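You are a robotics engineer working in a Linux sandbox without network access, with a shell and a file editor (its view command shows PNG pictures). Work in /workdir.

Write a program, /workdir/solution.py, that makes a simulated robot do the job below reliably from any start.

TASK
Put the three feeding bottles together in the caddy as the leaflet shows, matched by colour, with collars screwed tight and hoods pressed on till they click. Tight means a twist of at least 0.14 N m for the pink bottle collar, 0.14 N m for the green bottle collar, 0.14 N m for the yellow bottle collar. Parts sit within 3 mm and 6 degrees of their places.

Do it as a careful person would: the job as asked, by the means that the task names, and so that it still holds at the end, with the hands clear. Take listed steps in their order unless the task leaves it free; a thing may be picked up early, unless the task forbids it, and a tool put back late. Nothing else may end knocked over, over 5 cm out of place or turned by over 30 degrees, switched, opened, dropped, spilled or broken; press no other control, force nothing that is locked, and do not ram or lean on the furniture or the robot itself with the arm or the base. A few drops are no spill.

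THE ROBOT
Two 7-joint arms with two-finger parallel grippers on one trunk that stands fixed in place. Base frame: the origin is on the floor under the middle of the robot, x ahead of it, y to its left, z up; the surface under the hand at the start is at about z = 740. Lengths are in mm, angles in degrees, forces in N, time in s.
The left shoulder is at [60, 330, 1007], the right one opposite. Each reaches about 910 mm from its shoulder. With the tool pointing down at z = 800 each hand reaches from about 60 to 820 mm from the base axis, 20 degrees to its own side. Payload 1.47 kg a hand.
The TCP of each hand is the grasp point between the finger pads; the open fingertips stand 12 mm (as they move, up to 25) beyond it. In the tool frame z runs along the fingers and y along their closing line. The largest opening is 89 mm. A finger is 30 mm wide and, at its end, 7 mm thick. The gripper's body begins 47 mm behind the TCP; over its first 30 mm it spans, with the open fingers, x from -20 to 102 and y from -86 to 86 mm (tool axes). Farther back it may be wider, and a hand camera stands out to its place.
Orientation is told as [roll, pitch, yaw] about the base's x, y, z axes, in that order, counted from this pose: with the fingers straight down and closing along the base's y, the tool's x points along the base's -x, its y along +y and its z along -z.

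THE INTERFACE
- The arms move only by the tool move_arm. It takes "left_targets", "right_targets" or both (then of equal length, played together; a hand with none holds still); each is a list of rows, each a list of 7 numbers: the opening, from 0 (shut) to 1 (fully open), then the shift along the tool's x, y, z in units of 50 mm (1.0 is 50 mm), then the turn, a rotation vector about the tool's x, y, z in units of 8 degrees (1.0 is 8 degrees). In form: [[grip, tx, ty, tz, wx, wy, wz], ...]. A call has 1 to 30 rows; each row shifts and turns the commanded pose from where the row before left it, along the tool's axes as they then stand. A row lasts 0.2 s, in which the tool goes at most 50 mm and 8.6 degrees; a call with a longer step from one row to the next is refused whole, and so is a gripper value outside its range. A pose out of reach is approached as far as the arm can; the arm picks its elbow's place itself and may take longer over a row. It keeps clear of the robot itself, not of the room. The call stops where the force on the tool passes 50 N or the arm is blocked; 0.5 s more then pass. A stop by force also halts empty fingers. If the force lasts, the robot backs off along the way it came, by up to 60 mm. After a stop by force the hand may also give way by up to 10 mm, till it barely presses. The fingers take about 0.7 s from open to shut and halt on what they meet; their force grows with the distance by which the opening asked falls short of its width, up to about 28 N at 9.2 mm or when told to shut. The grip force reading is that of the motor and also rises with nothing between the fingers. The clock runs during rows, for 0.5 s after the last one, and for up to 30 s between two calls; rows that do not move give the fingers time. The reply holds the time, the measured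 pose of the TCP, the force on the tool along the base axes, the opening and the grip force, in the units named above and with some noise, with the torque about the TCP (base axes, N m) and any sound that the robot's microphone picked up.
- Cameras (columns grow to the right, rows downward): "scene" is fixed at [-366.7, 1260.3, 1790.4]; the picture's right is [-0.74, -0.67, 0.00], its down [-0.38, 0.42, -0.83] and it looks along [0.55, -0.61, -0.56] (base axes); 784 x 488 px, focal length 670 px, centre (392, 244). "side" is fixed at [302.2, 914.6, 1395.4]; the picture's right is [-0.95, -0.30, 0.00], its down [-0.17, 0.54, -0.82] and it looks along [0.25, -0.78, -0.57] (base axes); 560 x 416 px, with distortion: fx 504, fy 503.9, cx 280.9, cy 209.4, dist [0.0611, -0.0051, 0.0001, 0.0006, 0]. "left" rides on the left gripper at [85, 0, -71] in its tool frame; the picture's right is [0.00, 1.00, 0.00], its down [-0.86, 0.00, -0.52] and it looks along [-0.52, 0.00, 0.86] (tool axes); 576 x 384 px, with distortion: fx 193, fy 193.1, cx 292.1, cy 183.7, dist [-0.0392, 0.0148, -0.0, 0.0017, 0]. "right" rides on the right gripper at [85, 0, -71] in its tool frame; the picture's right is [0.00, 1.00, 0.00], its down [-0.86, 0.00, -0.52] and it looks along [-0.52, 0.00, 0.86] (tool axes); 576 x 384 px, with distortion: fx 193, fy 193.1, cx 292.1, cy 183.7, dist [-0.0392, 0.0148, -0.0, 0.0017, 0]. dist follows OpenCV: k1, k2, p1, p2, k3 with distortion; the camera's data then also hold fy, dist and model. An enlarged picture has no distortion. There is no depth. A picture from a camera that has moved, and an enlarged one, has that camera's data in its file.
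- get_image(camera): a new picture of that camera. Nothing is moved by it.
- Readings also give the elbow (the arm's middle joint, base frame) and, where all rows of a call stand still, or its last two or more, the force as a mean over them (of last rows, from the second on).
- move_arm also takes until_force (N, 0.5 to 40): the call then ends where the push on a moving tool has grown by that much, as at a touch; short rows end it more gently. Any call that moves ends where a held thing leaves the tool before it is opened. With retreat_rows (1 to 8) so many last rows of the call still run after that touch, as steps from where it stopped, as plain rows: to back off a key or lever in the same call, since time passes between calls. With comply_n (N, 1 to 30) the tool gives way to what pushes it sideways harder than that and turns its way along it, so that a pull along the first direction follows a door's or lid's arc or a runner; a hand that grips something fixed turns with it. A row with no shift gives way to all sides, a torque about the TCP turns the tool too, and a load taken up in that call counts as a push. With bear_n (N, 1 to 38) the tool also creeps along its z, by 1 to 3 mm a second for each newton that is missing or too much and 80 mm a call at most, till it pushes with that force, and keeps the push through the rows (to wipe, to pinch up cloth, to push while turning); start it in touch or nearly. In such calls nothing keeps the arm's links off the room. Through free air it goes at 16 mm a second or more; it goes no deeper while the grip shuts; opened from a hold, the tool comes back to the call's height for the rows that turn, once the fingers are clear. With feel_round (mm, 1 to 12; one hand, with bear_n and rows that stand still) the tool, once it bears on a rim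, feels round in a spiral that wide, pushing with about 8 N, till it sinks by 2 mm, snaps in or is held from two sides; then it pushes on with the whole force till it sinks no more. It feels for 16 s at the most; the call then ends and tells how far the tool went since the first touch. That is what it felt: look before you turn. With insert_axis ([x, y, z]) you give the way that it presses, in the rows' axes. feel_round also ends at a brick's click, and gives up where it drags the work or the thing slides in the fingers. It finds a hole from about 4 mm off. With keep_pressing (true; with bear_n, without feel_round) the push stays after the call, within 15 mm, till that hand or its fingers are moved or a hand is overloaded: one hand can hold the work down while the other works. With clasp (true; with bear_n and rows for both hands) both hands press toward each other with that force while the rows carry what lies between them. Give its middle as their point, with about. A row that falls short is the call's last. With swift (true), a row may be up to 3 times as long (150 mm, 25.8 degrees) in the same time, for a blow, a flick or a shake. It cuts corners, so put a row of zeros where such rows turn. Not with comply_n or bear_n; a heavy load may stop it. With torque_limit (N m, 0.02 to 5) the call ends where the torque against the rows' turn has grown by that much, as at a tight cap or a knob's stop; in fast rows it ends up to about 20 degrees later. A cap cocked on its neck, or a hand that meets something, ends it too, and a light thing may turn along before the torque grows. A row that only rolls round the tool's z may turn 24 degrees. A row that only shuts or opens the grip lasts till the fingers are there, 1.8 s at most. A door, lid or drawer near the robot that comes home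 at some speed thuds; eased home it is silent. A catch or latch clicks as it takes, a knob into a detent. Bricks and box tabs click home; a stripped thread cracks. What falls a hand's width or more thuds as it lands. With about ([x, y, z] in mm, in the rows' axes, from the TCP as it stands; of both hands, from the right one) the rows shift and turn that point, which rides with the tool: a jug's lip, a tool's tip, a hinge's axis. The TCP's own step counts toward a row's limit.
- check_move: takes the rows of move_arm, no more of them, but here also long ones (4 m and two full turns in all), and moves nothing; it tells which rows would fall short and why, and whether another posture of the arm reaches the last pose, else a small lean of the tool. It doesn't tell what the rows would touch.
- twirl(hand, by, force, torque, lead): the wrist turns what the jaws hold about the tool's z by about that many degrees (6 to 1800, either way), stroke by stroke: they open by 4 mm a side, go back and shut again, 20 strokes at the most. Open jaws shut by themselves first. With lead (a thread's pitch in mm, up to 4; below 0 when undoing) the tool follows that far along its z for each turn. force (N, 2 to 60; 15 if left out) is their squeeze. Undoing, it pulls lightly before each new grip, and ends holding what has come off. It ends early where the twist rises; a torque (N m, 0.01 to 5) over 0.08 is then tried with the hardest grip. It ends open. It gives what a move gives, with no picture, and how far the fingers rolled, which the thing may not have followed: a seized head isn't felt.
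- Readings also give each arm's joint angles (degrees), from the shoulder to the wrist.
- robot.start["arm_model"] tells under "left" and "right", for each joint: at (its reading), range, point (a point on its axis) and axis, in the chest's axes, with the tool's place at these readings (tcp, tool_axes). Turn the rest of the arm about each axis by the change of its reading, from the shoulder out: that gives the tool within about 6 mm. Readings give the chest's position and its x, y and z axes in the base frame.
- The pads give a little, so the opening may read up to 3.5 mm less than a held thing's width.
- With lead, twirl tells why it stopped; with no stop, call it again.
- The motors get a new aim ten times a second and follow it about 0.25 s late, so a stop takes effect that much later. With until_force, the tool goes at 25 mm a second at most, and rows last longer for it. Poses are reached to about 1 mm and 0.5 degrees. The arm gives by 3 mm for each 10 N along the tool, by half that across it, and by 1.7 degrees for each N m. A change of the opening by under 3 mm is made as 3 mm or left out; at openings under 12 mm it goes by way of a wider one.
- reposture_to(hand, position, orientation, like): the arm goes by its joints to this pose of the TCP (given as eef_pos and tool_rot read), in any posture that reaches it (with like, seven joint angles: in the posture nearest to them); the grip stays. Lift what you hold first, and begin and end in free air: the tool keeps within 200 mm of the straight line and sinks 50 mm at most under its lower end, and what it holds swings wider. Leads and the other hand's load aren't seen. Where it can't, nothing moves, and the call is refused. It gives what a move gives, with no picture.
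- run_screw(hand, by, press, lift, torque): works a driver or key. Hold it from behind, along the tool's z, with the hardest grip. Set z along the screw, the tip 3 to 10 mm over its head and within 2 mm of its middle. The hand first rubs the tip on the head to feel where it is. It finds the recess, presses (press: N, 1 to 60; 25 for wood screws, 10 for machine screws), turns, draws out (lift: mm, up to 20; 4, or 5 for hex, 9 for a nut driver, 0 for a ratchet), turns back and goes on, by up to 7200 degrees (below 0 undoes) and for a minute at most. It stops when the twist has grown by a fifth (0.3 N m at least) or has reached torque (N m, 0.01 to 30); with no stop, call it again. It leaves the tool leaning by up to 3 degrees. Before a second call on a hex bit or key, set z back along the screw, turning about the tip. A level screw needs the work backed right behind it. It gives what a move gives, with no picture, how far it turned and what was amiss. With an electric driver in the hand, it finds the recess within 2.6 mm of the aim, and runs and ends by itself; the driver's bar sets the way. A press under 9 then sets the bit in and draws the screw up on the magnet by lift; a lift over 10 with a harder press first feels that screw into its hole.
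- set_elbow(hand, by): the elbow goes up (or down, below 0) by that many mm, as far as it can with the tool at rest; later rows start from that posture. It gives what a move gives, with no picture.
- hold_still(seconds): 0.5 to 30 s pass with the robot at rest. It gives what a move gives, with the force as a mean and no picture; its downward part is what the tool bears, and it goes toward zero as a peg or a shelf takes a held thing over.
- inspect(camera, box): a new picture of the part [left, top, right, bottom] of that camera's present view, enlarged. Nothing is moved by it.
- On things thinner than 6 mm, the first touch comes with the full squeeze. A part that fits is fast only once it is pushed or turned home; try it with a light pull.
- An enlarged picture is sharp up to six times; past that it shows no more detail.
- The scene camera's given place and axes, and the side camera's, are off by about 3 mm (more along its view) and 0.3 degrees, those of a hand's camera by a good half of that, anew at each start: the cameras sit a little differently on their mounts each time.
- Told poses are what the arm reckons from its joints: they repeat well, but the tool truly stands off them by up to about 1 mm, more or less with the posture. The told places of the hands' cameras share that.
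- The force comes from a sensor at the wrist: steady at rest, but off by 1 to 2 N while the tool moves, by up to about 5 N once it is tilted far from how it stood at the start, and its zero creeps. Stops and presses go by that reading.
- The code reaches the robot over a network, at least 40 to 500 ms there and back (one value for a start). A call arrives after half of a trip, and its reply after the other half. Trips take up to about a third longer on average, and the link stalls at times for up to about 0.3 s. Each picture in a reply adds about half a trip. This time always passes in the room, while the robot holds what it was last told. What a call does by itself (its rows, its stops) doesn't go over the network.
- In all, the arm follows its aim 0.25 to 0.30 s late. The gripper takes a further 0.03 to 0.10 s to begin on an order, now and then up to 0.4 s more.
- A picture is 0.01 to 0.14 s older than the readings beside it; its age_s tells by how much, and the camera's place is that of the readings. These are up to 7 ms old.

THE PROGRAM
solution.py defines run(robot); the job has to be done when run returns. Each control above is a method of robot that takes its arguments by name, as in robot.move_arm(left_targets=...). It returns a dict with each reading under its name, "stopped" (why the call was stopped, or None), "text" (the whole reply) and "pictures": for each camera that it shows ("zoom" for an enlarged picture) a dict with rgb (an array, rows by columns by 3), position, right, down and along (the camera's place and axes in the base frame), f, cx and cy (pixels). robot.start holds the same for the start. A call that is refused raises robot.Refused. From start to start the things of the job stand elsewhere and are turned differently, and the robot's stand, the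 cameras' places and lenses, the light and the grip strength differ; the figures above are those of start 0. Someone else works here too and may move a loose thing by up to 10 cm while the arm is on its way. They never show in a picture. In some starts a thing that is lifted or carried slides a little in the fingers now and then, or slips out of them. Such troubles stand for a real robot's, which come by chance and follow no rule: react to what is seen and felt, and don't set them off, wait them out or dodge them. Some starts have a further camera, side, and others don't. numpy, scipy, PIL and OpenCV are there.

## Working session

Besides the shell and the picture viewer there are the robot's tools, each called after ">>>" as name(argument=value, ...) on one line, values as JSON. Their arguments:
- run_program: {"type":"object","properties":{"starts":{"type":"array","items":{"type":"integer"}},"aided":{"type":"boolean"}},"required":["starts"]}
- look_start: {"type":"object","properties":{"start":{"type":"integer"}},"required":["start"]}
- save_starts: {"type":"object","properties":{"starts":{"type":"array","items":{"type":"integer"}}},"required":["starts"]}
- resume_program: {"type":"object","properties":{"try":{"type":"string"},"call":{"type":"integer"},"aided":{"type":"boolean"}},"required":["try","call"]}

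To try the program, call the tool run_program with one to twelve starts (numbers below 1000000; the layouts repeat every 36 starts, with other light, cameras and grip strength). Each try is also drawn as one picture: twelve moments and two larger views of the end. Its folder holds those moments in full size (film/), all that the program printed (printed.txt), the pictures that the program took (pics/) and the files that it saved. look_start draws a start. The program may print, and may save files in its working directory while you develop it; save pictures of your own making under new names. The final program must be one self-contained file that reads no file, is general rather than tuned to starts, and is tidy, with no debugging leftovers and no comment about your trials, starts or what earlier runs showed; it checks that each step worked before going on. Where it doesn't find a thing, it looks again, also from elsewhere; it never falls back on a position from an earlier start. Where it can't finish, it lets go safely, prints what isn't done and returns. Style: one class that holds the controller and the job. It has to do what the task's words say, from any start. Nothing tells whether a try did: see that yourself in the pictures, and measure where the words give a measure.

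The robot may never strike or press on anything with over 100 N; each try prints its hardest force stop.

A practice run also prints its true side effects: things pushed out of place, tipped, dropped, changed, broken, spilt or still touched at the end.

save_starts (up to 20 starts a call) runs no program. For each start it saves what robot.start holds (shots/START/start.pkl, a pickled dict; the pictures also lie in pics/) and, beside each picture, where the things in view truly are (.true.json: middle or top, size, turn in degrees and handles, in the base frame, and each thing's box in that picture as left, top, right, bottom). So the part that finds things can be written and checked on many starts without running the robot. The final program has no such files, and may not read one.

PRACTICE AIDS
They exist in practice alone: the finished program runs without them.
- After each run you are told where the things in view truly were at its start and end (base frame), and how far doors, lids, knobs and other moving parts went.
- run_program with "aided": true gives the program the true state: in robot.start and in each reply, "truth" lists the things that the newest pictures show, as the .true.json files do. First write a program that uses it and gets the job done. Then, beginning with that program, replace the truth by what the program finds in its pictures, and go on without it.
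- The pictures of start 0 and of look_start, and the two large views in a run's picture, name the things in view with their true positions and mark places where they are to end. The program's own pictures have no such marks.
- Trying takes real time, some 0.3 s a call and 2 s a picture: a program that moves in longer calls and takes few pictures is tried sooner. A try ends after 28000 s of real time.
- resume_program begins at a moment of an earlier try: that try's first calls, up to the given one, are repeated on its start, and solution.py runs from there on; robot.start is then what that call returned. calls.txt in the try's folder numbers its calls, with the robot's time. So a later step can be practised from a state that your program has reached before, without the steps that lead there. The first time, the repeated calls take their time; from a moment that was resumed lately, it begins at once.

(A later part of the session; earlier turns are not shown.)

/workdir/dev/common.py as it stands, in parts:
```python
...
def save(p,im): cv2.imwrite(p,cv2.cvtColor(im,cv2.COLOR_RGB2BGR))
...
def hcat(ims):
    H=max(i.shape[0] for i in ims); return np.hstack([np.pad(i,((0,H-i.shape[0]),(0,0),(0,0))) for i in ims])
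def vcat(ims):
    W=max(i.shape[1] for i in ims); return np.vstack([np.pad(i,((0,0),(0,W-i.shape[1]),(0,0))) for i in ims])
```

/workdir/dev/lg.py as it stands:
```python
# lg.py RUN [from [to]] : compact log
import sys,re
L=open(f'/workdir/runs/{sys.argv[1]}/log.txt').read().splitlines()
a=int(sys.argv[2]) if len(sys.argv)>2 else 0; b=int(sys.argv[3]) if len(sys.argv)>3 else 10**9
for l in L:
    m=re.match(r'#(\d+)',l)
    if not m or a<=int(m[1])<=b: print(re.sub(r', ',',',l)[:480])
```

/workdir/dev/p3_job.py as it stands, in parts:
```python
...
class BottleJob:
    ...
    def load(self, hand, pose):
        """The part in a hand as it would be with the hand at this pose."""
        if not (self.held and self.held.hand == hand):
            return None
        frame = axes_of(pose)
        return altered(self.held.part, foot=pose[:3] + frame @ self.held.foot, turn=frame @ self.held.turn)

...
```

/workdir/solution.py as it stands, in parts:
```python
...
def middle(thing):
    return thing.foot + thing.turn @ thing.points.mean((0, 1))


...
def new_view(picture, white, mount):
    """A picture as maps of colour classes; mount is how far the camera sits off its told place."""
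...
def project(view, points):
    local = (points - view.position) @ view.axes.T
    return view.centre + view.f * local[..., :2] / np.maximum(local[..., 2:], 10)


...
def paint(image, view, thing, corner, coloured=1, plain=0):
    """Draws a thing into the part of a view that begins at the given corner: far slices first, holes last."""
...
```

```bash
cd /workdir && python dev/lg.py 020_start2 128 440 | grep -v " rack\| leaf\| now\|survey \|reposture\|rings\|review\|SURVEY\|PRINT" | cut -c1-170; python - <<'EOF'
import pickle,numpy as np
M=pickle.load(open('/workdir/runs/020_start3/moves.pkl','rb'))
for n,k,r in M:
    if 137<=n<=153:
        h='right' if 'right_targets' in k else 'left'
        print(n,len(k[h+'_targets']),round(np.linalg.norm(np.sum(k[h+'_targets'],0)[1:4])*50),r[h+'_opening'],r[h+'_eef_pos'],r[h+'_tool_rot'],np.round(r[h+'_joint angles']),(r['stopped'] or '')[:30])
EOF
```

```text
#128 check right 38 22.87 right hand would fall short: row 12 (row 12: the arm would meet the other arm; short by 54.0 mm and 0.0 degrees; no clear posture reaches the la
#129 check right 46 23.00 right hand would fall short: row 12 (row 12: the arm would meet the other arm; short by 81.0 mm and 0.0 degrees; no clear posture reaches the la
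#130 check right 55 27.50 right hand would fall short: row 12 (row 12: the arm would meet the other arm; short by 78.0 mm and 0.0 degrees; no clear posture reaches the la
#131 PLAN tube blue -> yellow right 64 38.76 [837.0,-100.6,740.0] 0 [61.4,18.1,16.5] [31.9,55.5,60.1] t 186.20
#138   pick tube blue [837.4,-99.6,740.0] d 0.45 0.95 1264 ERR [0.4,0.4,0.2] 0
#139 width 18.00 28.00 [-0.0,-0.3,-0.9]
#140 LOST tube foot [837.5,-99.2,910.5] from [825.4,-102.8,821.0] t 202.60
#162       tube blue [539.0,-151.0,742.0] tilt 50 to 17 ([(0.5,0),(0.47,73)],0.83,50) ERR [-0.4,-0.6,0.3] 51
#163 PLAN tube blue -> yellow right 46 15.00 [539.1,-151.2,742.1] 50 [-4.2,-1.3,17.2] [39.8,23.1,30.1] t 237.80
#169   pick tube blue [540.9,-150.0,742.1] d 1.30 0.94 1011 ERR [1.5,0.2,0.3] 51
#171 width 17.10 28.00 [1.1,0.4,-0.2]
#174   held tube d [0.8,0.5,-4.9] tilt 2.44 0.84 0.88 894 o 17.70 ERR [-1.4,0.1,1.1] 1
#174   place bottle yellow [767.6,80.8,746.0] d 1.15 0.65 618 ERR [-0.4,-0.2,0.5] 0
#177   held tube d [0.7,0.4,-3.9] tilt 1.44 0.88 0.91 827 o 17.70 ERR [-1.2,-0.4,1.2] 1
#178 touch True [0.2,-0.1,1.7] [0.3,0.2,0.7]
#181   place tube blue [768.5,81.1,817.0] d 0.91 0.95 1131 ERR [-0.5,0.1,0.2] 0
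#182 PLAN teat yellow -> pink right 0 0.00 [657.4,-267.3,740.0] 0 [0.0,0.0,6.0] [0.0,0.0,35.4] t 287.60
#188   pick teat yellow [659.9,-266.7,740.0] d 2.39 0.90 1035 ERR [1.9,0.3,0.0] 0
#190 width 24.50 8.50 [2.2,0.0,-0.3]
#191 LOST teat foot [661.0,-267.1,775.0] from [659.9,-266.7,770.8] t 300.60
#216 PLAN teat yellow -> pink right 8 6.43 [728.6,-278.5,740.0] 0 [5.2,6.1,49.4] [6.5,4.6,35.4] t 333.70
#222   pick teat yellow [729.3,-276.3,740.0] d 0.84 0.85 995 ERR [0.3,1.7,0.0] 0
#224 width 24.80 6.00 [-1.1,0.8,-0.7]
#225 LOST teat foot [728.7,-276.1,827.5] from [730.3,-275.2,772.6] t 361.40
#249 PLAN teat yellow -> pink right 0 5.00 [657.5,-268.1,740.0] 0 [0.0,0.0,5.9] [0.0,0.0,35.4] t 396.80
#255   pick teat yellow [660.4,-267.0,740.0] d 2.62 0.90 1034 ERR [2.4,0.0,0.0] 0
#257 width 24.80 6.50 [2.3,1.3,-0.0]
#258 LOST teat foot [660.4,-266.7,794.2] from [660.4,-267.0,770.8] t 422.60
#282 PLAN teat yellow -> green right 15 9.64 [657.7,-267.7,740.0] 0 [14.9,1.6,6.0] [12.7,8.1,32.5] t 457.80
#288   pick teat yellow [660.3,-266.5,740.0] d 2.45 0.91 951 ERR [2.3,0.5,0.0] 0
#290 width 26.00 2.80 [2.4,1.3,0.2]
#293   held teat d [0.0,0.0,0.6] tilt 0.22 0.81 0.81 889 o 25.70 ERR [1.3,1.1,-0.2] 0
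#293   place tube blue [675.4,61.7,817.0] d 0.53 0.95 1122 ERR [0.4,-0.3,0.2] 0
#298   held teat d [0.0,0.0,0.6] tilt 0.14 0.81 0.81 882 o 25.70 ERR [1.7,0.5,-0.1] 0
#299 touch True [-0.3,0.4,8.1] [0.5,-0.2,-0.2]
#302   place teat yellow [675.3,62.8,869.5] d 1.12 0.92 928 ERR [0.3,-0.2,0.5] 0
#303 PLAN teat yellow -> pink right 15 9.82 [726.5,-277.3,740.0] 0 [12.4,8.5,34.5] [12.2,8.7,35.4] t 495.60
#309   pick teat yellow [728.0,-275.8,740.0] d 1.10 0.88 949 ERR [1.0,1.2,0.0] 0
#336 PLAN teat yellow -> pink left 0 0.00 [612.5,200.7,740.0] 0 [0.0,-0.0,-13.2] [0.0,-0.0,-28.8] t 542.60
#342   pick teat yellow [613.2,201.0,740.0] d 0.43 0.90 1020 ERR [1.2,-0.0,0.0] 0
#344 width 25.70 3.90 [0.5,-1.3,0.4]
#347   held teat d [0.0,0.0,0.2] tilt 0.00 0.85 0.85 944 o 25.70 ERR [0.5,-0.5,-0.1] 0
#347   place tube blue [583.1,42.2,817.0] d 0.17 0.95 1033 ERR [0.1,0.2,0.2] 0
#352   held teat d [0.0,0.0,1.0] tilt 0.00 0.85 0.86 923 o 25.70 ERR [0.8,-0.3,-0.2] 0
#353 touch True [0.2,-0.5,10.3] [0.0,0.1,1.1]
#356   place teat yellow [582.7,42.2,869.5] d 0.43 0.95 973 ERR [-0.3,0.2,0.5] 0
#357 check right 38 22.99 right hand would fall short: row 10,11 (row 10: the arm would meet the other arm; short by 30.0 mm and 1.0 degrees; no clear posture reaches the
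#358 check right 46 28.23 right hand would fall short: row 10,11 (row 10: the arm would meet the other arm; short by 90.0 mm and 2.0 degrees; no clear posture reaches the
#359 PLAN teat yellow -> yellow right 55 46.00 [726.7,-278.1,740.0] 0 [54.8,4.3,4.4] [14.1,53.2,75.1] t 580.50
#366   pick teat yellow [727.0,-276.5,740.0] d 0.47 0.95 887 ERR [-0.0,0.5,0.0] 0
#392 PLAN teat yellow -> yellow right 38 22.99 [727.2,-277.6,740.0] 0 [35.8,12.7,19.5] [32.9,19.1,30.1] t 636.10
#398   pick teat yellow [728.0,-277.3,740.0] d 0.54 0.89 868 ERR [-0.0,-0.3,0.0] 0
#400 width 24.50 17.50 [-0.1,-1.2,-0.6]
#401 LOST teat foot [727.6,-277.8,801.1] from [723.2,-279.0,774.6] t 659.00
#425 PLAN teat yellow -> yellow right 38 27.99 [727.4,-278.9,740.0] 0 [35.8,12.6,19.4] [32.9,19.1,30.1] t 693.90
#431   pick teat yellow [728.4,-277.5,740.0] d 0.29 0.88 860 ERR [0.4,0.5,0.0] 0
#432 width 24.80 3.00 [-0.2,0.2,0.4]
#435   held teat d [0.0,0.0,-1.7] tilt 0.21 0.73 0.79 755 o 24.80 ERR [0.4,0.2,-0.1] 0
#435   place tube blue [768.8,80.8,817.0] d 1.19 0.95 1086 ERR [-0.2,-0.2,0.2] 0
#440   held teat d [0.0,0.0,-0.9] tilt 0.20 0.73 0.78 744 o 24.80 ERR [0.5,0.8,0.0] 0
137 13 268 17.7 [522.5, -118.1, 1007.1] [0.4, 82.1, -155.1] [ -21.  -21.   47.  150.  175.   38. -162.] 
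139 2 61 17.7 [578.2, -92.4, 1007.5] [-0.2, 82.0, -155.6] [ -55.  -16.   80.  138.  175.   37. -160.] 
140 4 101 17.7 [577.9, -92.0, 957.6] [-1.1, 82.3, -156.5] [ -67.  -58.   94.  141.  176.   48. -119.] 
141 3 51 17.7 [577.6, -92.2, 948.0] [-1.0, 81.8, -156.4] [-65. -89.  95. 141. 176.  51. -88.] 
142 2 41 17.7 [578.1, -92.2, 943.1] [-1.2, 81.3, -156.6] [-65. -89.  95. 141. 176.  51. -88.] 
144 8 61 17.7 [578.2, -92.2, 938.6] [-1.6, 80.8, -157.0] [-65. -89.  96. 141. 176.  51. -88.] 
145 6 254 17.1 [583.9, -89.7, 1193.5] [-1.2, 80.8, -156.6] [-68. -74.  62. 129. 130.  52. -69.] 
146 13 315 17.1 [786.0, -195.1, 945.9] [-28.6, 8.7, 178.0] [-154.  -69.  104.   46.   95.   94.  -16.] 
147 4 137 17.7 [789.2, -193.2, 808.7] [-28.6, 9.0, 177.9] [-149.  -78.  109.   55.  100.   84.  -25.] 
148 5 40 17.7 [788.9, -192.7, 804.2] [-28.6, 9.0, 177.8] [-149.  -79.  109.   55.  100.   84.  -25.] stopped in row 2 (right hand):
149 1 0 44.1 [788.1, -193.4, 805.4] [-28.6, 9.0, 177.8] [-149.  -79.  109.   56.  100.   84.  -25.] 
150 3 133 44.1 [790.6, -191.8, 937.7] [-28.4, 9.0, 177.8] [-154.  -70.  105.   45.   95.   93.  -16.] 
151 14 528 88.8 [382.9, -498.5, 1081.3] [0.6, 28.9, -179.6] [-104.  -62.   37.  138.   61.   91.  -78.] 
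152 2 12 88.8 [380.0, -499.9, 1069.7] [0.1, 29.8, -179.9] [-103.  -62.   37.  140.   62.   90.  -79.] 
```

```bash
cd /workdir && cat > dev/sv.py <<'EOF'
# sv.py RUN call kind colour : survey views round a thing
import sys,pickle; sys.path.insert(0,'/workdir'); sys.path.insert(0,'/workdir/dev')
from common import *
import solution as S; from solution import *
def survey_of(run,call):
    s=min(pickle.load(open(f'/workdir/runs/{run}/surveys.pkl','rb')),key=lambda s:abs(s['call']-call)); V=[]
    for p in s['pics']:
        p=dict(p,rgb=cv2.imdecode(p['png'],1)); v=new_view(p,s['white'][p['hand']],s['mount'][p['hand']]); v.rgb=p['rgb']; V.append(v)
    return s,V
def show(V,things,c,half=55,N=170):
    ims=[]
    for v in V:
        p=project(v,np.array(c,float)); sc=(np.array(c)-v.position)@v.axes[2]/v.f; h=half/sc
        if not(0<p[0]<v.rgb.shape[1] and 0<p[1]<v.rgb.shape[0]): continue
        Z=N/(2*h); M=np.array([[Z,0,-(p[0]-h)*Z],[0,Z,-(p[1]-h)*Z]])
        im=cv2.warpAffine(v.rgb,M,(N,N),flags=cv2.INTER_CUBIC); o=im.copy()
        z=Record(**{**vars(v),'f':v.f*Z,'centre':(v.centre-(p-h))*Z})
        for t in things:
            m=paint(np.zeros((N,N),np.uint8),z,t,0); cs,_=cv2.findContours(m,cv2.RETR_LIST,cv2.CHAIN_APPROX_NONE); cv2.drawContours(o,cs,-1,(255,255,255),1)
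        ims.append(cv2.addWeighted(im,.6,o,.4,0))
    return hcat(ims)
if __name__=='__main__':
    rows=[]; a=sys.argv[1:]
    for run,call,kind,col in zip(a[::4],a[1::4],a[2::4],a[3::4]):
        s,V=survey_of(run,int(call)); t=[t for t in s['things'] if t.kind==kind and t.colour==col and not t.slot][0]
        rows.append(show(V,[t],middle(t)))
    save('/workdir/tmp/m.png',vcat(rows))
EOF
python dev/sv.py 020_start27 581 hood pink 020_start27 814 hood pink 020_start3 173 collar yellow 020_start3 173 tube blue && cp tmp/m.png tmp/m1.png && python dev/looks.py 020_start27 782 786 817 821 020_start31 192 020_start3 138 && python -c "
import cv2,numpy as np,sys
sys.path.insert(0,'dev'); from common import *
cv2.imwrite('tmp/m.png',vcat([cv2.imread('tmp/m1.png'),cv2.imread('tmp/m.png')]))"
```

```text
(no output)
```

View /workdir/tmp/m.png

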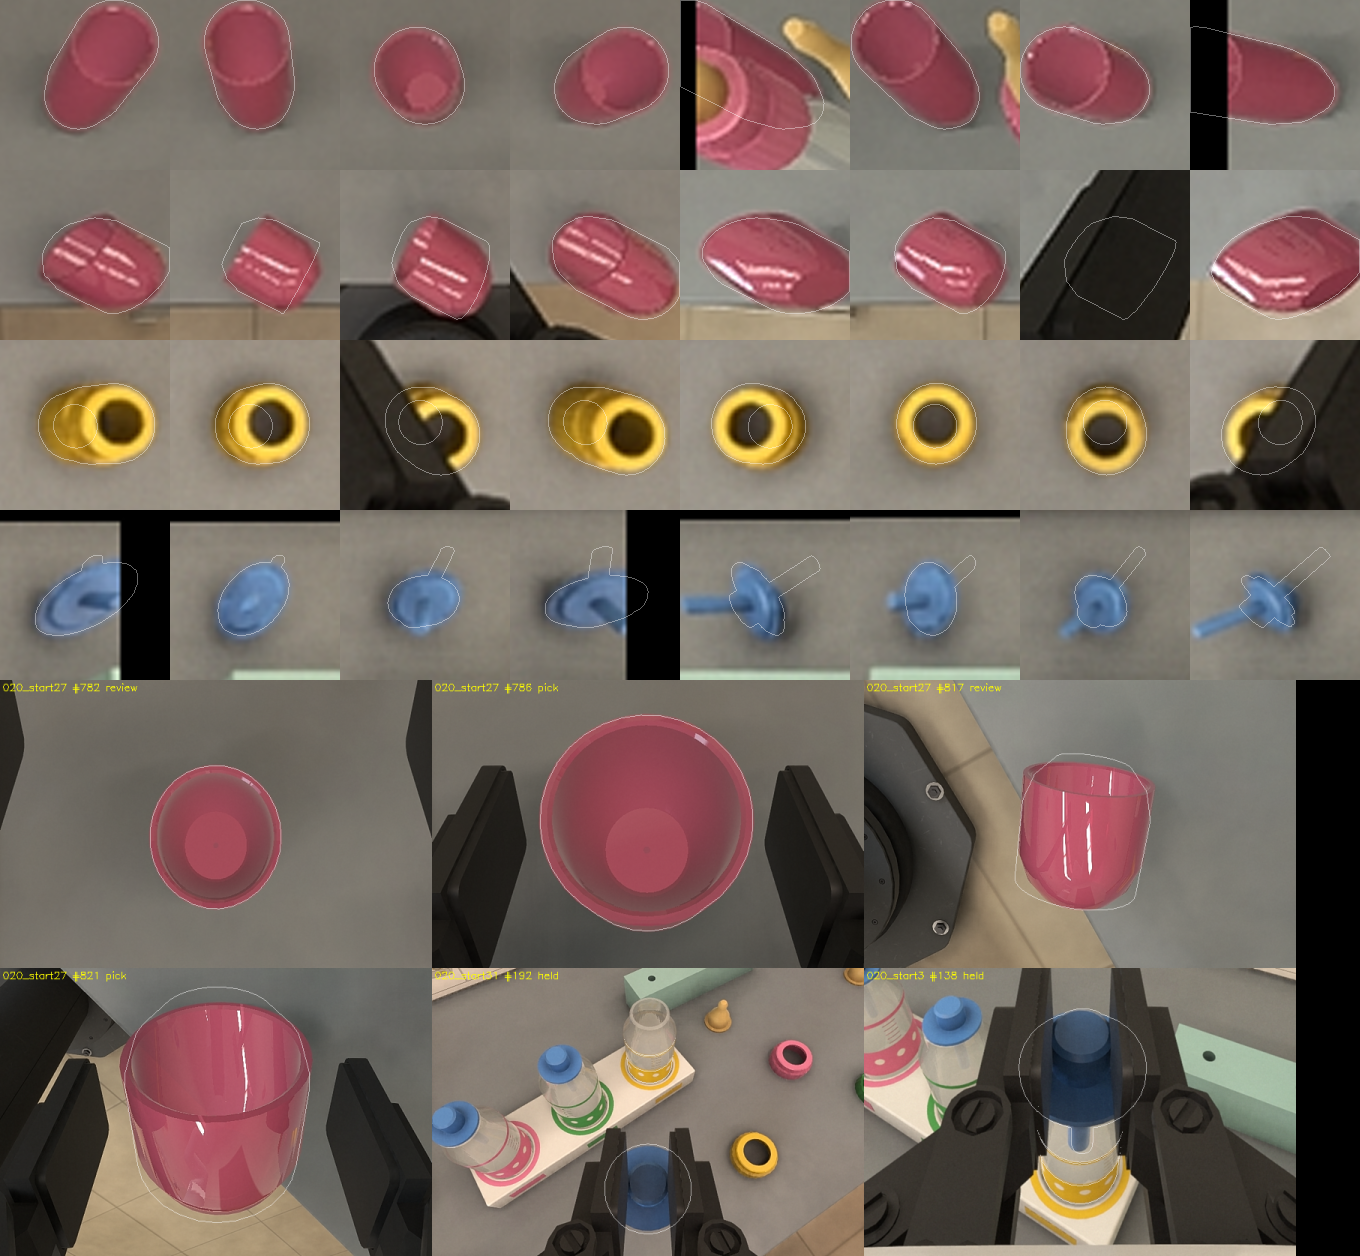

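```bash
cd /workdir && ls && wc -l dev/*.py solution.py
```

```text
dev
pics
runs
shots
solution.py
start0
tmp
    62 dev/base.py
     6 dev/build.py
    37 dev/common.py
   119 dev/debug.py
    36 dev/e1.py
    44 dev/e2.py
    34 dev/e3.py
    28 dev/exp.py
    10 dev/kin.py
     7 dev/lg.py
    25 dev/looks.py
    12 dev/mont.py
   118 dev/p1_model.py
   345 dev/p2_vision.py
   846 dev/p3_job.py
    34 dev/plans.py
    26 dev/show.py
    27 dev/sv.py
    47 dev/v.py
  1428 solution.py
  3291 total
```

```bash
cd /workdir && cat dev/p1_model.py
```

```text
"""Puts three feeding bottles together in their caddy, in the leaflet's order.

Lengths are in mm, angles in degrees, forces in N. Every part is a solid of revolution; it is
found by fitting its outline to the colours in the hand cameras' pictures.
"""
import collections
import contextlib
import functools
import itertools
from types import SimpleNamespace as Record

import cv2
import numpy as np
from scipy.optimize import minimize
from scipy.spatial import ConvexHull
from scipy.spatial.distance import cdist
from scipy.spatial.transform import Rotation

UP = np.array([0.0, 0.0, 1.0])
TABLE = 740.0
COLOURS = ("pink", "green", "yellow")
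STEPS = ("bottle", "tube", "teat", "collar", "hood")
PART_COLOURS = {"tube": "blue", "teat": "yellow"}  # the other parts have their bottle's colour

# Slices from the foot up: (height, radius, height, radius, whether it has the part's colour).
# A "ring" is the coloured mark round a hole of the caddy.
PROFILES = {
    "ring": [(0, 36, 0, 36, 1), (0.2, 31, 0.2, 31, 0)],
    "bottle": [(0, 27, 26, 27, 0), (26, 27, 57, 27, 1), (57, 27, 87, 27, 0), (87, 27, 90, 27, 1),
               (90, 27, 104, 18.5, 0), (104, 18.5, 121, 18.5, 0)],
    "tube": [(0, 4, 45, 4, 1), (45, 14.5, 50, 14.5, 1), (50, 19, 52.5, 19, 1), (52.5, 9, 66, 9, 1)],
    "teat": [(0, 19, 3, 19, 1), (3, 14.5, 15, 13.5, 1), (15, 13.5, 22, 10, 1), (22, 10, 30, 5.5, 1),
             (30, 5.5, 37, 6, 1), (37, 6, 42, 3.5, 1)],
    "collar": [(0, 25.4, 12.4, 25.4, 1), (12.4, 22.7, 20, 22.7, 1), (18.5, 14, 18.5, 14, 0)],
    "hood": [(0, 25.8, 32, 25.8, 1), (32, 25.8, 42, 22.5, 1), (42, 22.5, 50, 15, 1)],
}
# How far from upright a part's axis can come to rest on the table.
RESTS = {"bottle": (0, 90), "tube": (0, 73), "teat": (0, 109), "collar": (0, 90, 180), "hood": (0, 90, 180)}
CADDY_TOP, HOLE_PITCH = TABLE + 30, 95.0
RACK_TOP = TABLE + 52
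CELL = 2
PLAN = np.stack(np.meshgrid(np.arange(200.0, 1200, CELL), np.arange(-700.0, 700, CELL), [0.0], indexing="ij"), -1)[:, :, 0]

# Colour classes: hue from, hue to, and the saturations between which a pixel begins to count.
HUES = {"pink": (318, 368, 0.15, 0.29), "green": (90, 142, 0.13, 0.25), "yellow": (27, 58, 0.24, 0.38),
        "blue": (198, 240, 0.22, 0.40), "mint": (138, 178, 0.07, 0.15)}


def unit(v):
    return v / max(np.linalg.norm(v), 1e-9)


def direction(tilt, heading):
    t, h = np.radians([tilt, heading])
    return np.array([np.sin(t) * np.cos(h), np.sin(t) * np.sin(h), np.cos(t)])


def bearing(v):
    return np.degrees(np.arctan2(v[1], v[0]))


def tilt_of(axis):
    return np.degrees(np.arccos(np.clip(axis[2], -1, 1)))


def frame_of(axis):
    """The shortest turn that takes the vertical to this axis."""
    return Rotation.from_rotvec(direction(90, bearing(axis) + 90) * tilt_of(axis), degrees=True).as_matrix()


def pieces_of(profile):
    """A profile's slices as convex sets of points."""
    circle = np.array([direction(90, a) for a in range(0, 360, 12)])
    points = [np.vstack([circle * r0 + UP * z0, circle * r1 + UP * z1]) for z0, r0, z1, r1, _ in profile]
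    return np.array(points), [s[4] for s in profile]


def new_thing(kind, colour, xy, tilt=0.0, heading=0.0):
    """A thing at rest; slot is the colour of the hole it has been put in."""
    t = np.radians(tilt)
    lowest = min(z * np.cos(t) - r * np.sin(t) for s in PROFILES[kind] for z, r in (s[:2], s[2:4]))
    z = CADDY_TOP if kind == "ring" else TABLE - lowest
    points, coloured = PIECES[kind]
    return Record(kind=kind, colour=colour, foot=np.array([xy[0], xy[1], z]), turn=frame_of(direction(tilt, heading)),
                  points=points, coloured=coloured, slot=None)


def altered(thing, **changes):
    return Record(**{**vars(thing), **changes})


def middle(thing):
    return thing.foot + thing.turn @ thing.points.mean((0, 1))


def points_of(thing):
    return thing.points.reshape(-1, 3) @ thing.turn.T + thing.foot


def upright(thing):
    return thing.turn[2, 2] > 0.99


def apart(a, b):
    return np.linalg.norm((middle(a) - middle(b))[:2])


def block(xy, heading, corners):
    """A convex obstacle from its corners in its own axes."""
    corners = Rotation.from_euler("z", heading, degrees=True).apply(corners) + [xy[0], xy[1], 0]
    return Record(corners=corners, planes=np.unique(ConvexHull(corners).equations.round(6), axis=0))


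def box_corners(length, width, top):
    return list(itertools.product((-length / 2, length / 2), (-width / 2, width / 2), (TABLE - 30, top)))


PIECES = {kind: pieces_of(profile) for kind, profile in PROFILES.items()}
```

```bash
cd /workdir && cat dev/p2_vision.py
```

```text
# ---------------------------------------------------------------- pictures

SHIFTS = np.eye(6)[:3].tolist()
SLIDES = SHIFTS[:2]


def new_view(picture, white, mount):
    """A picture as maps of colour classes; mount is how far the camera sits off its told place."""
    axes = np.array([picture["right"], picture["down"], picture["along"]], float)
    rgb = cv2.GaussianBlur(picture["rgb"].astype(np.float32), (0, 0), 0.6) / white.astype(np.float32)
    hue, saturation, value = cv2.split(cv2.cvtColor(rgb, cv2.COLOR_RGB2HSV))
    vivid = np.clip((saturation * value - 0.05) / 0.05, 0, 1)
    maps = {name: vivid * ((hue - h0) % 360 < h1 - h0) * np.clip((saturation - s0) / (s1 - s0), 0, 1)
            for name, (h0, h1, s0, s1) in HUES.items()}
    maps["dark"] = np.clip((0.72 - value) / 0.3, 0, 1) * (1 - vivid)
    maps["pale"] = np.clip((value - 1.25) / 0.2, 0, 1)
    slope = (np.arange(rgb.shape[0])[:, None] - picture["cy"]) / picture["f"]
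    gripper = ((value < 0.45) & (vivid < 0.8) & (slope > 0.03)) | (slope > 0.66)
    return Record(position=np.array(picture["position"]) + mount @ axes, axes=axes, f=picture["f"],
                  centre=np.array([picture["cx"], picture["cy"]]) - 0.5, maps=maps, saturation=saturation,
                  slope=slope, clear=cv2.dilate(gripper.astype(np.uint8), np.ones((3, 3), np.uint8)) == 0)


def project(view, points):
    local = (points - view.position) @ view.axes.T
    return view.centre + view.f * local[..., :2] / np.maximum(local[..., 2:], 10)


def point_at(view, pixel, z):
    ray = np.append((pixel - view.centre) / view.f, 1) @ view.axes
    return view.position + ray * (z - view.position[2]) / min(ray[2], -0.05)


def fill(image, pixels, value):
    outward = pixels - pixels.mean(0)
    pixels = pixels - 0.5 * outward / (np.hypot(*outward.T)[:, None] + 0.5)  # filling adds half a pixel
    hull = cv2.convexHull(np.clip(pixels * 16, -3e5, 3e5).round().astype(np.int32))
    cv2.fillConvexPoly(image, hull, value, shift=4)


def paint(image, view, thing, corner, coloured=1, plain=0):
    """Draws a thing into the part of a view that begins at the given corner: far slices first, holes last."""
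    pixels = project(view, thing.points @ thing.turn.T + thing.foot) - corner
    eye = (view.position - thing.foot) @ thing.turn[:, 2]
    heights = thing.points[:, :, 2]
    hole = (np.ptp(heights, axis=1) == 0) & np.logical_not(thing.coloured)
    for k in np.argsort(-np.abs(heights.mean(1) - eye) * ~hole):
        fill(image, pixels[k], coloured if thing.coloured[k] else plain)
    return image


def window(view, thing, margin, others=(), blocks=()):
    """The part of a view round a thing, with the pixels that can tell something about it."""
    centre = middle(thing)
    scale = (centre - view.position) @ view.axes[2] / view.f
    if scale * view.f < 30:
        return None
    pixels = project(view, points_of(thing))
    x0, y0 = np.maximum(pixels.min(0) - margin / scale, 0).astype(int)
    x1, y1 = np.minimum(pixels.max(0) + margin / scale, view.clear.shape[::-1]).astype(int)
    if x1 - x0 < 4 or y1 - y0 < 4:
        return None
    part, corner = np.s_[y0:y1, x0:x1], np.array([x0, y0])
    hidden = np.zeros((y1 - y0, x1 - x0), np.uint8)
    distance = np.linalg.norm(centre - view.position)
    others = [t for t in others if t is not thing and (middle(t) - view.position) @ view.axes[2] > 30]
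    nearer = [t.kind != "ring" and np.linalg.norm(middle(t) - view.position) < distance for t in others]
    for other, near in zip(others, nearer):
        if not near and other.colour == thing.colour:
            paint(hidden, view, other, corner)
    paint(hidden, view, thing, corner, 0, 0)
    for other in itertools.compress(others, nearer):
        paint(hidden, view, other, corner, 1, 1)
    for solid in blocks:
        outside = np.array([np.append(p, 1) for p in (view.position, centre)]) @ solid.planes.T > -1
        if not outside.all(0).any():
            fill(hidden, project(view, solid.corners) - corner, 1)
    grown = cv2.dilate(hidden, np.ones((3, 3), np.uint8), iterations=max(1, round(1.2 / scale)))
    return Record(view=view, corner=corner, part=part, scale=scale, colour=view.maps[thing.colour][part],
                  told=(view.clear[part] & (grown == 0)).astype(np.float32))


def windows(views, thing, margin, others=(), blocks=()):
    return [w for w in (window(v, thing, margin, others, blocks) for v in views) if w]


def mask_in(win, thing):
    return paint(np.zeros(win.told.shape, np.uint8), win.view, thing, win.corner)


def likeness(wins, thing):
    """How well a thing's outline agrees with its colour (0 to 1), and how much of it shows (mm2)."""
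    common = shown = spill = strong = 0.0
    for win in wins:
        mask = mask_in(win, thing)
        rim = cv2.distanceTransform(1 - mask, cv2.DIST_L2, 3) * win.scale < 6
        colour = win.colour * win.told * win.scale ** 2
        shown += (mask * win.told).sum() * win.scale ** 2
        common += (mask * colour).sum()
        spill += ((rim - mask) * colour).sum()
        strong += (mask * colour * (win.view.saturation[win.part] > 0.58)).sum()
    score = common / (shown + spill + 30)
    if thing.colour == "yellow" and thing.kind in ("teat", "collar", "hood"):
        score *= 1 if (strong > common / 2) != (thing.kind == "teat") else 0.5
    return score, shown


def fit(wins, thing, ways, stride=3.0):
    """Moves a thing till its outline suits the windows best.

    Each way is six numbers: a shift, and a turn about the thing's middle as a rotation vector."""
    evidence = [cv2.GaussianBlur((2 * w.colour - 1) * w.told, (0, 0), 0.8 / w.scale).astype(np.float32) for w in wins]
    ways, centre = np.array(ways, float), middle(thing)

    def moved(amounts):
        change = amounts @ ways
        turn = Rotation.from_rotvec(change[3:], degrees=True).as_matrix()
        return altered(thing, foot=centre + change[:3] + turn @ (thing.foot - centre), turn=turn @ thing.turn)

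    def misfit(amounts):
        guess = moved(amounts)
        return -sum(float(np.vdot(e, mask_in(w, guess))) * w.scale ** 2 for w, e in zip(wins, evidence))

    best = np.zeros(len(ways))
    for size in (stride, -stride / 3):
        simplex = best + size * np.vstack([np.zeros(len(ways)), np.eye(len(ways))])
        best = minimize(misfit, best, method="Nelder-Mead",
                        options=dict(initial_simplex=simplex, xatol=stride / 40, fatol=np.inf)).x
    return moved(best)


def ways_of(thing):
    """The ways in which a thing can move and still rest as it does."""
    return SLIDES if abs(thing.turn[2, 2]) > 0.9 else SLIDES + [[0, 0, 0, 0, 0, 2]]


def all_ways(thing):
    return SHIFTS + [[0, 0, 0, *across * 2] for across in thing.turn.T[:2]]


def tint_centre(thing):
    """The middle of a thing's largest coloured slice."""
    sizes = np.ptp(thing.points, axis=1).prod(1) * thing.coloured
    return thing.foot + thing.turn @ thing.points[sizes.argmax()].mean(0)


def stands_alone(thing, others):
    centre = tint_centre(thing)
    return all(t.slot or np.linalg.norm((centre - tint_centre(t)) * [1, 1, 0.6]) > 22 for t in others)


def judged(views, thing, ways, others, blocks, margin=20):
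    """How well a thing suits the views once it is fitted to them, and the thing as fitted."""
    thing = fit(windows(views, thing, margin, others, blocks), thing, ways(thing))
    score, shown = likeness(windows(views, thing, 8, others, blocks), thing)
    return score * min(1, shown / 500) * stands_alone(thing, others), thing


def best_scored(results):
    return max(results, key=lambda result: result[0])


def unexplained(view, colour, known):
    """The pixels of a colour that no known thing accounts for."""
    taken = np.zeros(view.clear.shape, np.uint8)
    for thing in known:
        if (middle(thing) - view.position) @ view.axes[2] > 30:
            paint(taken, view, thing, 0, 1, int(thing.kind != "ring"))
    return ((view.maps[colour] > 0.5) & view.clear & (cv2.dilate(taken, np.ones((5, 5), np.uint8)) == 0)).astype(np.uint8)


def spots_of(views, colour, known, blocks):
    """The places in space where several views show an unexplained patch of a colour."""
    masks = [unexplained(view, colour, known) for view in views]
    soft = [cv2.GaussianBlur(mask.astype(np.float32), (0, 0), 3) for mask in masks]
    spots = []
    for view, mask in zip(views, masks):
        _, _, stats, pixels = cv2.connectedComponentsWithStats(mask)
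        for area, pixel in zip(stats[1:, cv2.CC_STAT_AREA], pixels[1:]):
            ray = np.array([point_at(view, pixel, z) for z in np.arange(TABLE + 8, TABLE + 180, 4)])
            area *= ((ray[5] - view.position) @ view.axes[2] / view.f) ** 2
            if 120 < area < 7000 and 150 < ray[5, 0] < 1150 and abs(ray[5, 1]) < 800:
                votes = sum(cv2.remap(s, project(v, ray[None]).astype(np.float32), None, cv2.INTER_LINEAR)[0]
                            for v, s in zip(views, soft))
                spots.append((votes.max(), ray[votes.argmax()]))
    kept = []
    for votes, spot in sorted(spots, key=lambda s: -s[0]):
        outside = all((solid.planes @ np.append(spot, 1)).max() > 3 for solid in blocks)
        if votes > 0.6 and outside and all(np.linalg.norm(spot - other) > 25 for other in kept):
            kept.append(spot)
    return kept[:12]


def resting_at(kind, colour, spot, tilts):
    """The ways in which a part can rest on the table with its colour above or under a spot."""
    things = [new_thing(kind, colour, (0, 0), tilt, heading)
              for tilt in tilts for heading in (range(0, 360, 30) if tilt % 180 else (0,))]
    return [altered(t, foot=t.foot + (spot - tint_centre(t)) * [1, 1, 0]) for t in things]


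def floating_at(kind, colour, spot):
    things = resting_at(kind, colour, spot, (0, 35, 70, 105, 140, 180))
    return [altered(t, foot=t.foot + spot - tint_centre(t)) for t in things]


def best_of(views, guesses, count, ways, others, blocks):
    """Fits the likeliest few of some rough guesses at one spot, and gives the best with its score."""
    wins, tried = windows(views, guesses[0], 50, others, blocks), []
    for guess in sorted(guesses, key=lambda t: -likeness(wins, t)[0]):
        if len(tried) < count and all(guess.turn[:, 2] @ t.turn[:, 2] < 0.7 for t in tried):
            tried.append(guess)
    return best_scored(judged(views, t, ways, others, blocks) for t in tried)


def true_rest(views, thing, others, blocks):
    """Tries whether a thing rather rests in another way, or is propped up on something."""
    results = []
    for tilt in RESTS[thing.kind]:
        guesses = resting_at(thing.kind, thing.colour, tint_centre(thing), [tilt])
        score, guess = best_of(views, guesses, 1 if upright(thing) else 5, ways_of, others, blocks)
        results.append((score + 0.02 * (tilt == 0), guess))
    score, rested = best_scored(results)
    free_score, free = best_scored(judged(views, t, all_ways, others, blocks, 12) for t in (thing, rested))
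    note_rest(results, free_score, free)
    raised = middle(free)[2] - middle(rested)[2] > 4
    askew = abs(tilt_of(free.turn[:, 2]) - tilt_of(rested.turn[:, 2])) > 12
    propped = (raised or askew) and free_score > score + 0.04 and points_of(free)[:, 2].min() > TABLE - 5
    return free if propped else rested


def guesses_for(views, stage, wanted, known, blocks):
    """Scored guesses at the unexplained patches of colour."""
    for colour in sorted({colour for _, colour in wanted}):
        kinds = [kind for kind in STEPS if (kind, colour) in wanted and (stage != "bottles" or kind == "bottle")]
        for spot, kind in itertools.product(spots_of(views, colour, known, blocks) if kinds else [], kinds):
            rests = (0,) if stage in ("bottles", "standing") else RESTS[kind]
            yield best_of(views, resting_at(kind, colour, spot, rests), 3, ways_of, known, blocks)
            if stage == "anywhere":
                score, thing = best_of(views, floating_at(kind, colour, spot), 4, all_ways, known, blocks)
                yield score - 0.05, thing


def search(views, wanted, hints, known, blocks):
    """Finds the wanted (kind, colour): the likelier rests first, for what is found explains what it hides."""
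    wanted, found = list(wanted), []
    for stage, enough in (("bottles", 0.6), ("standing", 0.72), ("hinted", 0.66), ("resting", 0.66), ("anywhere", 0.48)):
        if stage == "hinted":
            guesses = [judged(views, t, all_ways, known + found, blocks) for t in hints if (t.kind, t.colour) in wanted]
        else:
            guesses = list(guesses_for(views, stage, wanted, known + found, blocks))
        for score, thing in sorted(guesses, key=lambda guess: -guess[0]):
            if score > enough and (thing.kind, thing.colour) in wanted and stands_alone(thing, found):
                wanted.remove((thing.kind, thing.colour))
                found.append(thing)
    for k, thing in enumerate(found):
        found[k] = true_rest(views, thing, known + found[:k] + found[k + 1:], blocks)
    return found


def plan_view(views, name, z):
    """How well the views agree (-0.5 to 0.5) that a colour class lies at height z, over the cells of PLAN."""
    total, count = np.zeros((2,) + PLAN.shape[:2], np.float32)
    for view in views:
        pixels = project(view, PLAN + UP * z).astype(np.float32)
        clear = view.clear.astype(np.float32)
        total += cv2.remap((view.maps[name].astype(np.float32) - 0.5) * clear, pixels, None, cv2.INTER_LINEAR)
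        count += cv2.remap(clear, pixels, None, cv2.INTER_LINEAR)
    return total / np.maximum(count, 1)


def stencil_scores(image, stencil, heading, reach):
    """How well a stencil suits a plan view at each cell; stencil(x, y) is 1 inside a shape and -1 beside it."""
    x, y = np.meshgrid(*[np.arange(-reach, reach + 1, CELL)] * 2, indexing="ij")
    c, s = direction(90, heading)[:2]
    signs = stencil(c * x + s * y, c * y - s * x)
    weights = (signs > 0) / (signs > 0).sum() - (signs < 0) / (signs < 0).sum()
    return cv2.filter2D(image, -1, weights.astype(np.float32), borderType=cv2.BORDER_CONSTANT)


def best_place(scores_at, headings):
    """The best score of the plan views that scores_at gives for each heading, with its place and heading."""
    best = (-np.inf, None, None)
    for heading in headings:
        scores = scores_at(heading)
        if scores.max() > best[0]:
            best = scores.max(), PLAN[np.unravel_index(scores.argmax(), scores.shape)], heading
    return best


def find_rings(views):
    """The three coloured rings of the caddy, or nothing."""
    def ring(x, y):
        off = np.abs(np.hypot(x, y) - 33.5)
        return 1.0 * (off < 2.5) - ((off > 5) & (off < 10))

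    pink, green, yellow = (stencil_scores(plan_view(views, c, CADDY_TOP), ring, 0, 44) for c in COLOURS)

    def in_a_row(heading):
        pitch = np.round(direction(90, heading)[:2] * HOLE_PITCH / CELL).astype(int)
        return (np.roll(pink, pitch, (0, 1)) + green + np.roll(yellow, -pitch, (0, 1))) / 3

    score, place, heading = best_place(in_a_row, np.arange(0, 360, 1.5))
    note('rings', score, place, heading)
    if score < 0.2:
        return []
    return [altered(new_thing("ring", colour, place + direction(90, heading) * HOLE_PITCH * (k - 1)), slot=colour)
            for k, colour in enumerate(COLOURS)]


def find_fixtures(views):
    """The drying rack and the leaflet's stand as obstacles, as far as they are seen."""
    def rack(x, y):
        return 2.0 * ((np.abs(x) < 22.5) & (np.abs(y) < 100)) - ((np.abs(x) < 35) & (np.abs(y) < 112))

    def stand(x, y):
        return 2.0 * ((np.abs(x - 30) < 30) & (np.abs(y) < 210)) - ((np.abs(x - 22) < 38) & (np.abs(y) < 260))

    blocks = []
    mint, pale = plan_view(views, "mint", RACK_TOP), plan_view(views, "pale", TABLE + 3)
    score, place, heading = best_place(lambda h: stencil_scores(mint, rack, h, 120), range(-30, 31, 3))
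    note('rack', score, place, heading)
    if score > 0.25:
        blocks.append(block(place, heading, box_corners(46, 201, RACK_TOP)))
    score, place, heading = best_place(lambda h: stencil_scores(pale, stand, h, 270), range(-20, 21, 2))
    note('leaf', score, place, heading)
    if score > 0.25:
        side = ((-3, TABLE - 5), (150, TABLE + 268), (200, TABLE - 5))
        blocks.append(block(place, heading, [(x, y, z) for x, z in side for y in (-215, 215)]))
    return blocks


def table_colour(pictures):
    """The colour of the table, which fills most of the upper middle of a survey picture."""
    return np.median(np.concatenate([p["rgb"][120:230, 150:430].reshape(-1, 3) for p in pictures]), 0)


def mount_offset(view, position, frame):
    """How far a hand camera sits off its told place (in its own axes), judged by the wide open fingertips."""
    tips = [list(itertools.product((-14.5, 14.5), (side * 45.3, side * 52.7), (-30, 11.5))) for side in (-1, 1)]
    fingers = Record(kind="fingers", colour="dark", foot=position, turn=frame, points=np.array(tips), coloured=[1, 1])
    win = window(view, fingers, 8)
    win.told = np.ones_like(win.told) * (view.slope[win.part[0]] < 0.4)
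    return view.axes @ (position - fit([win], fingers, SHIFTS, 2.0).foot)
```

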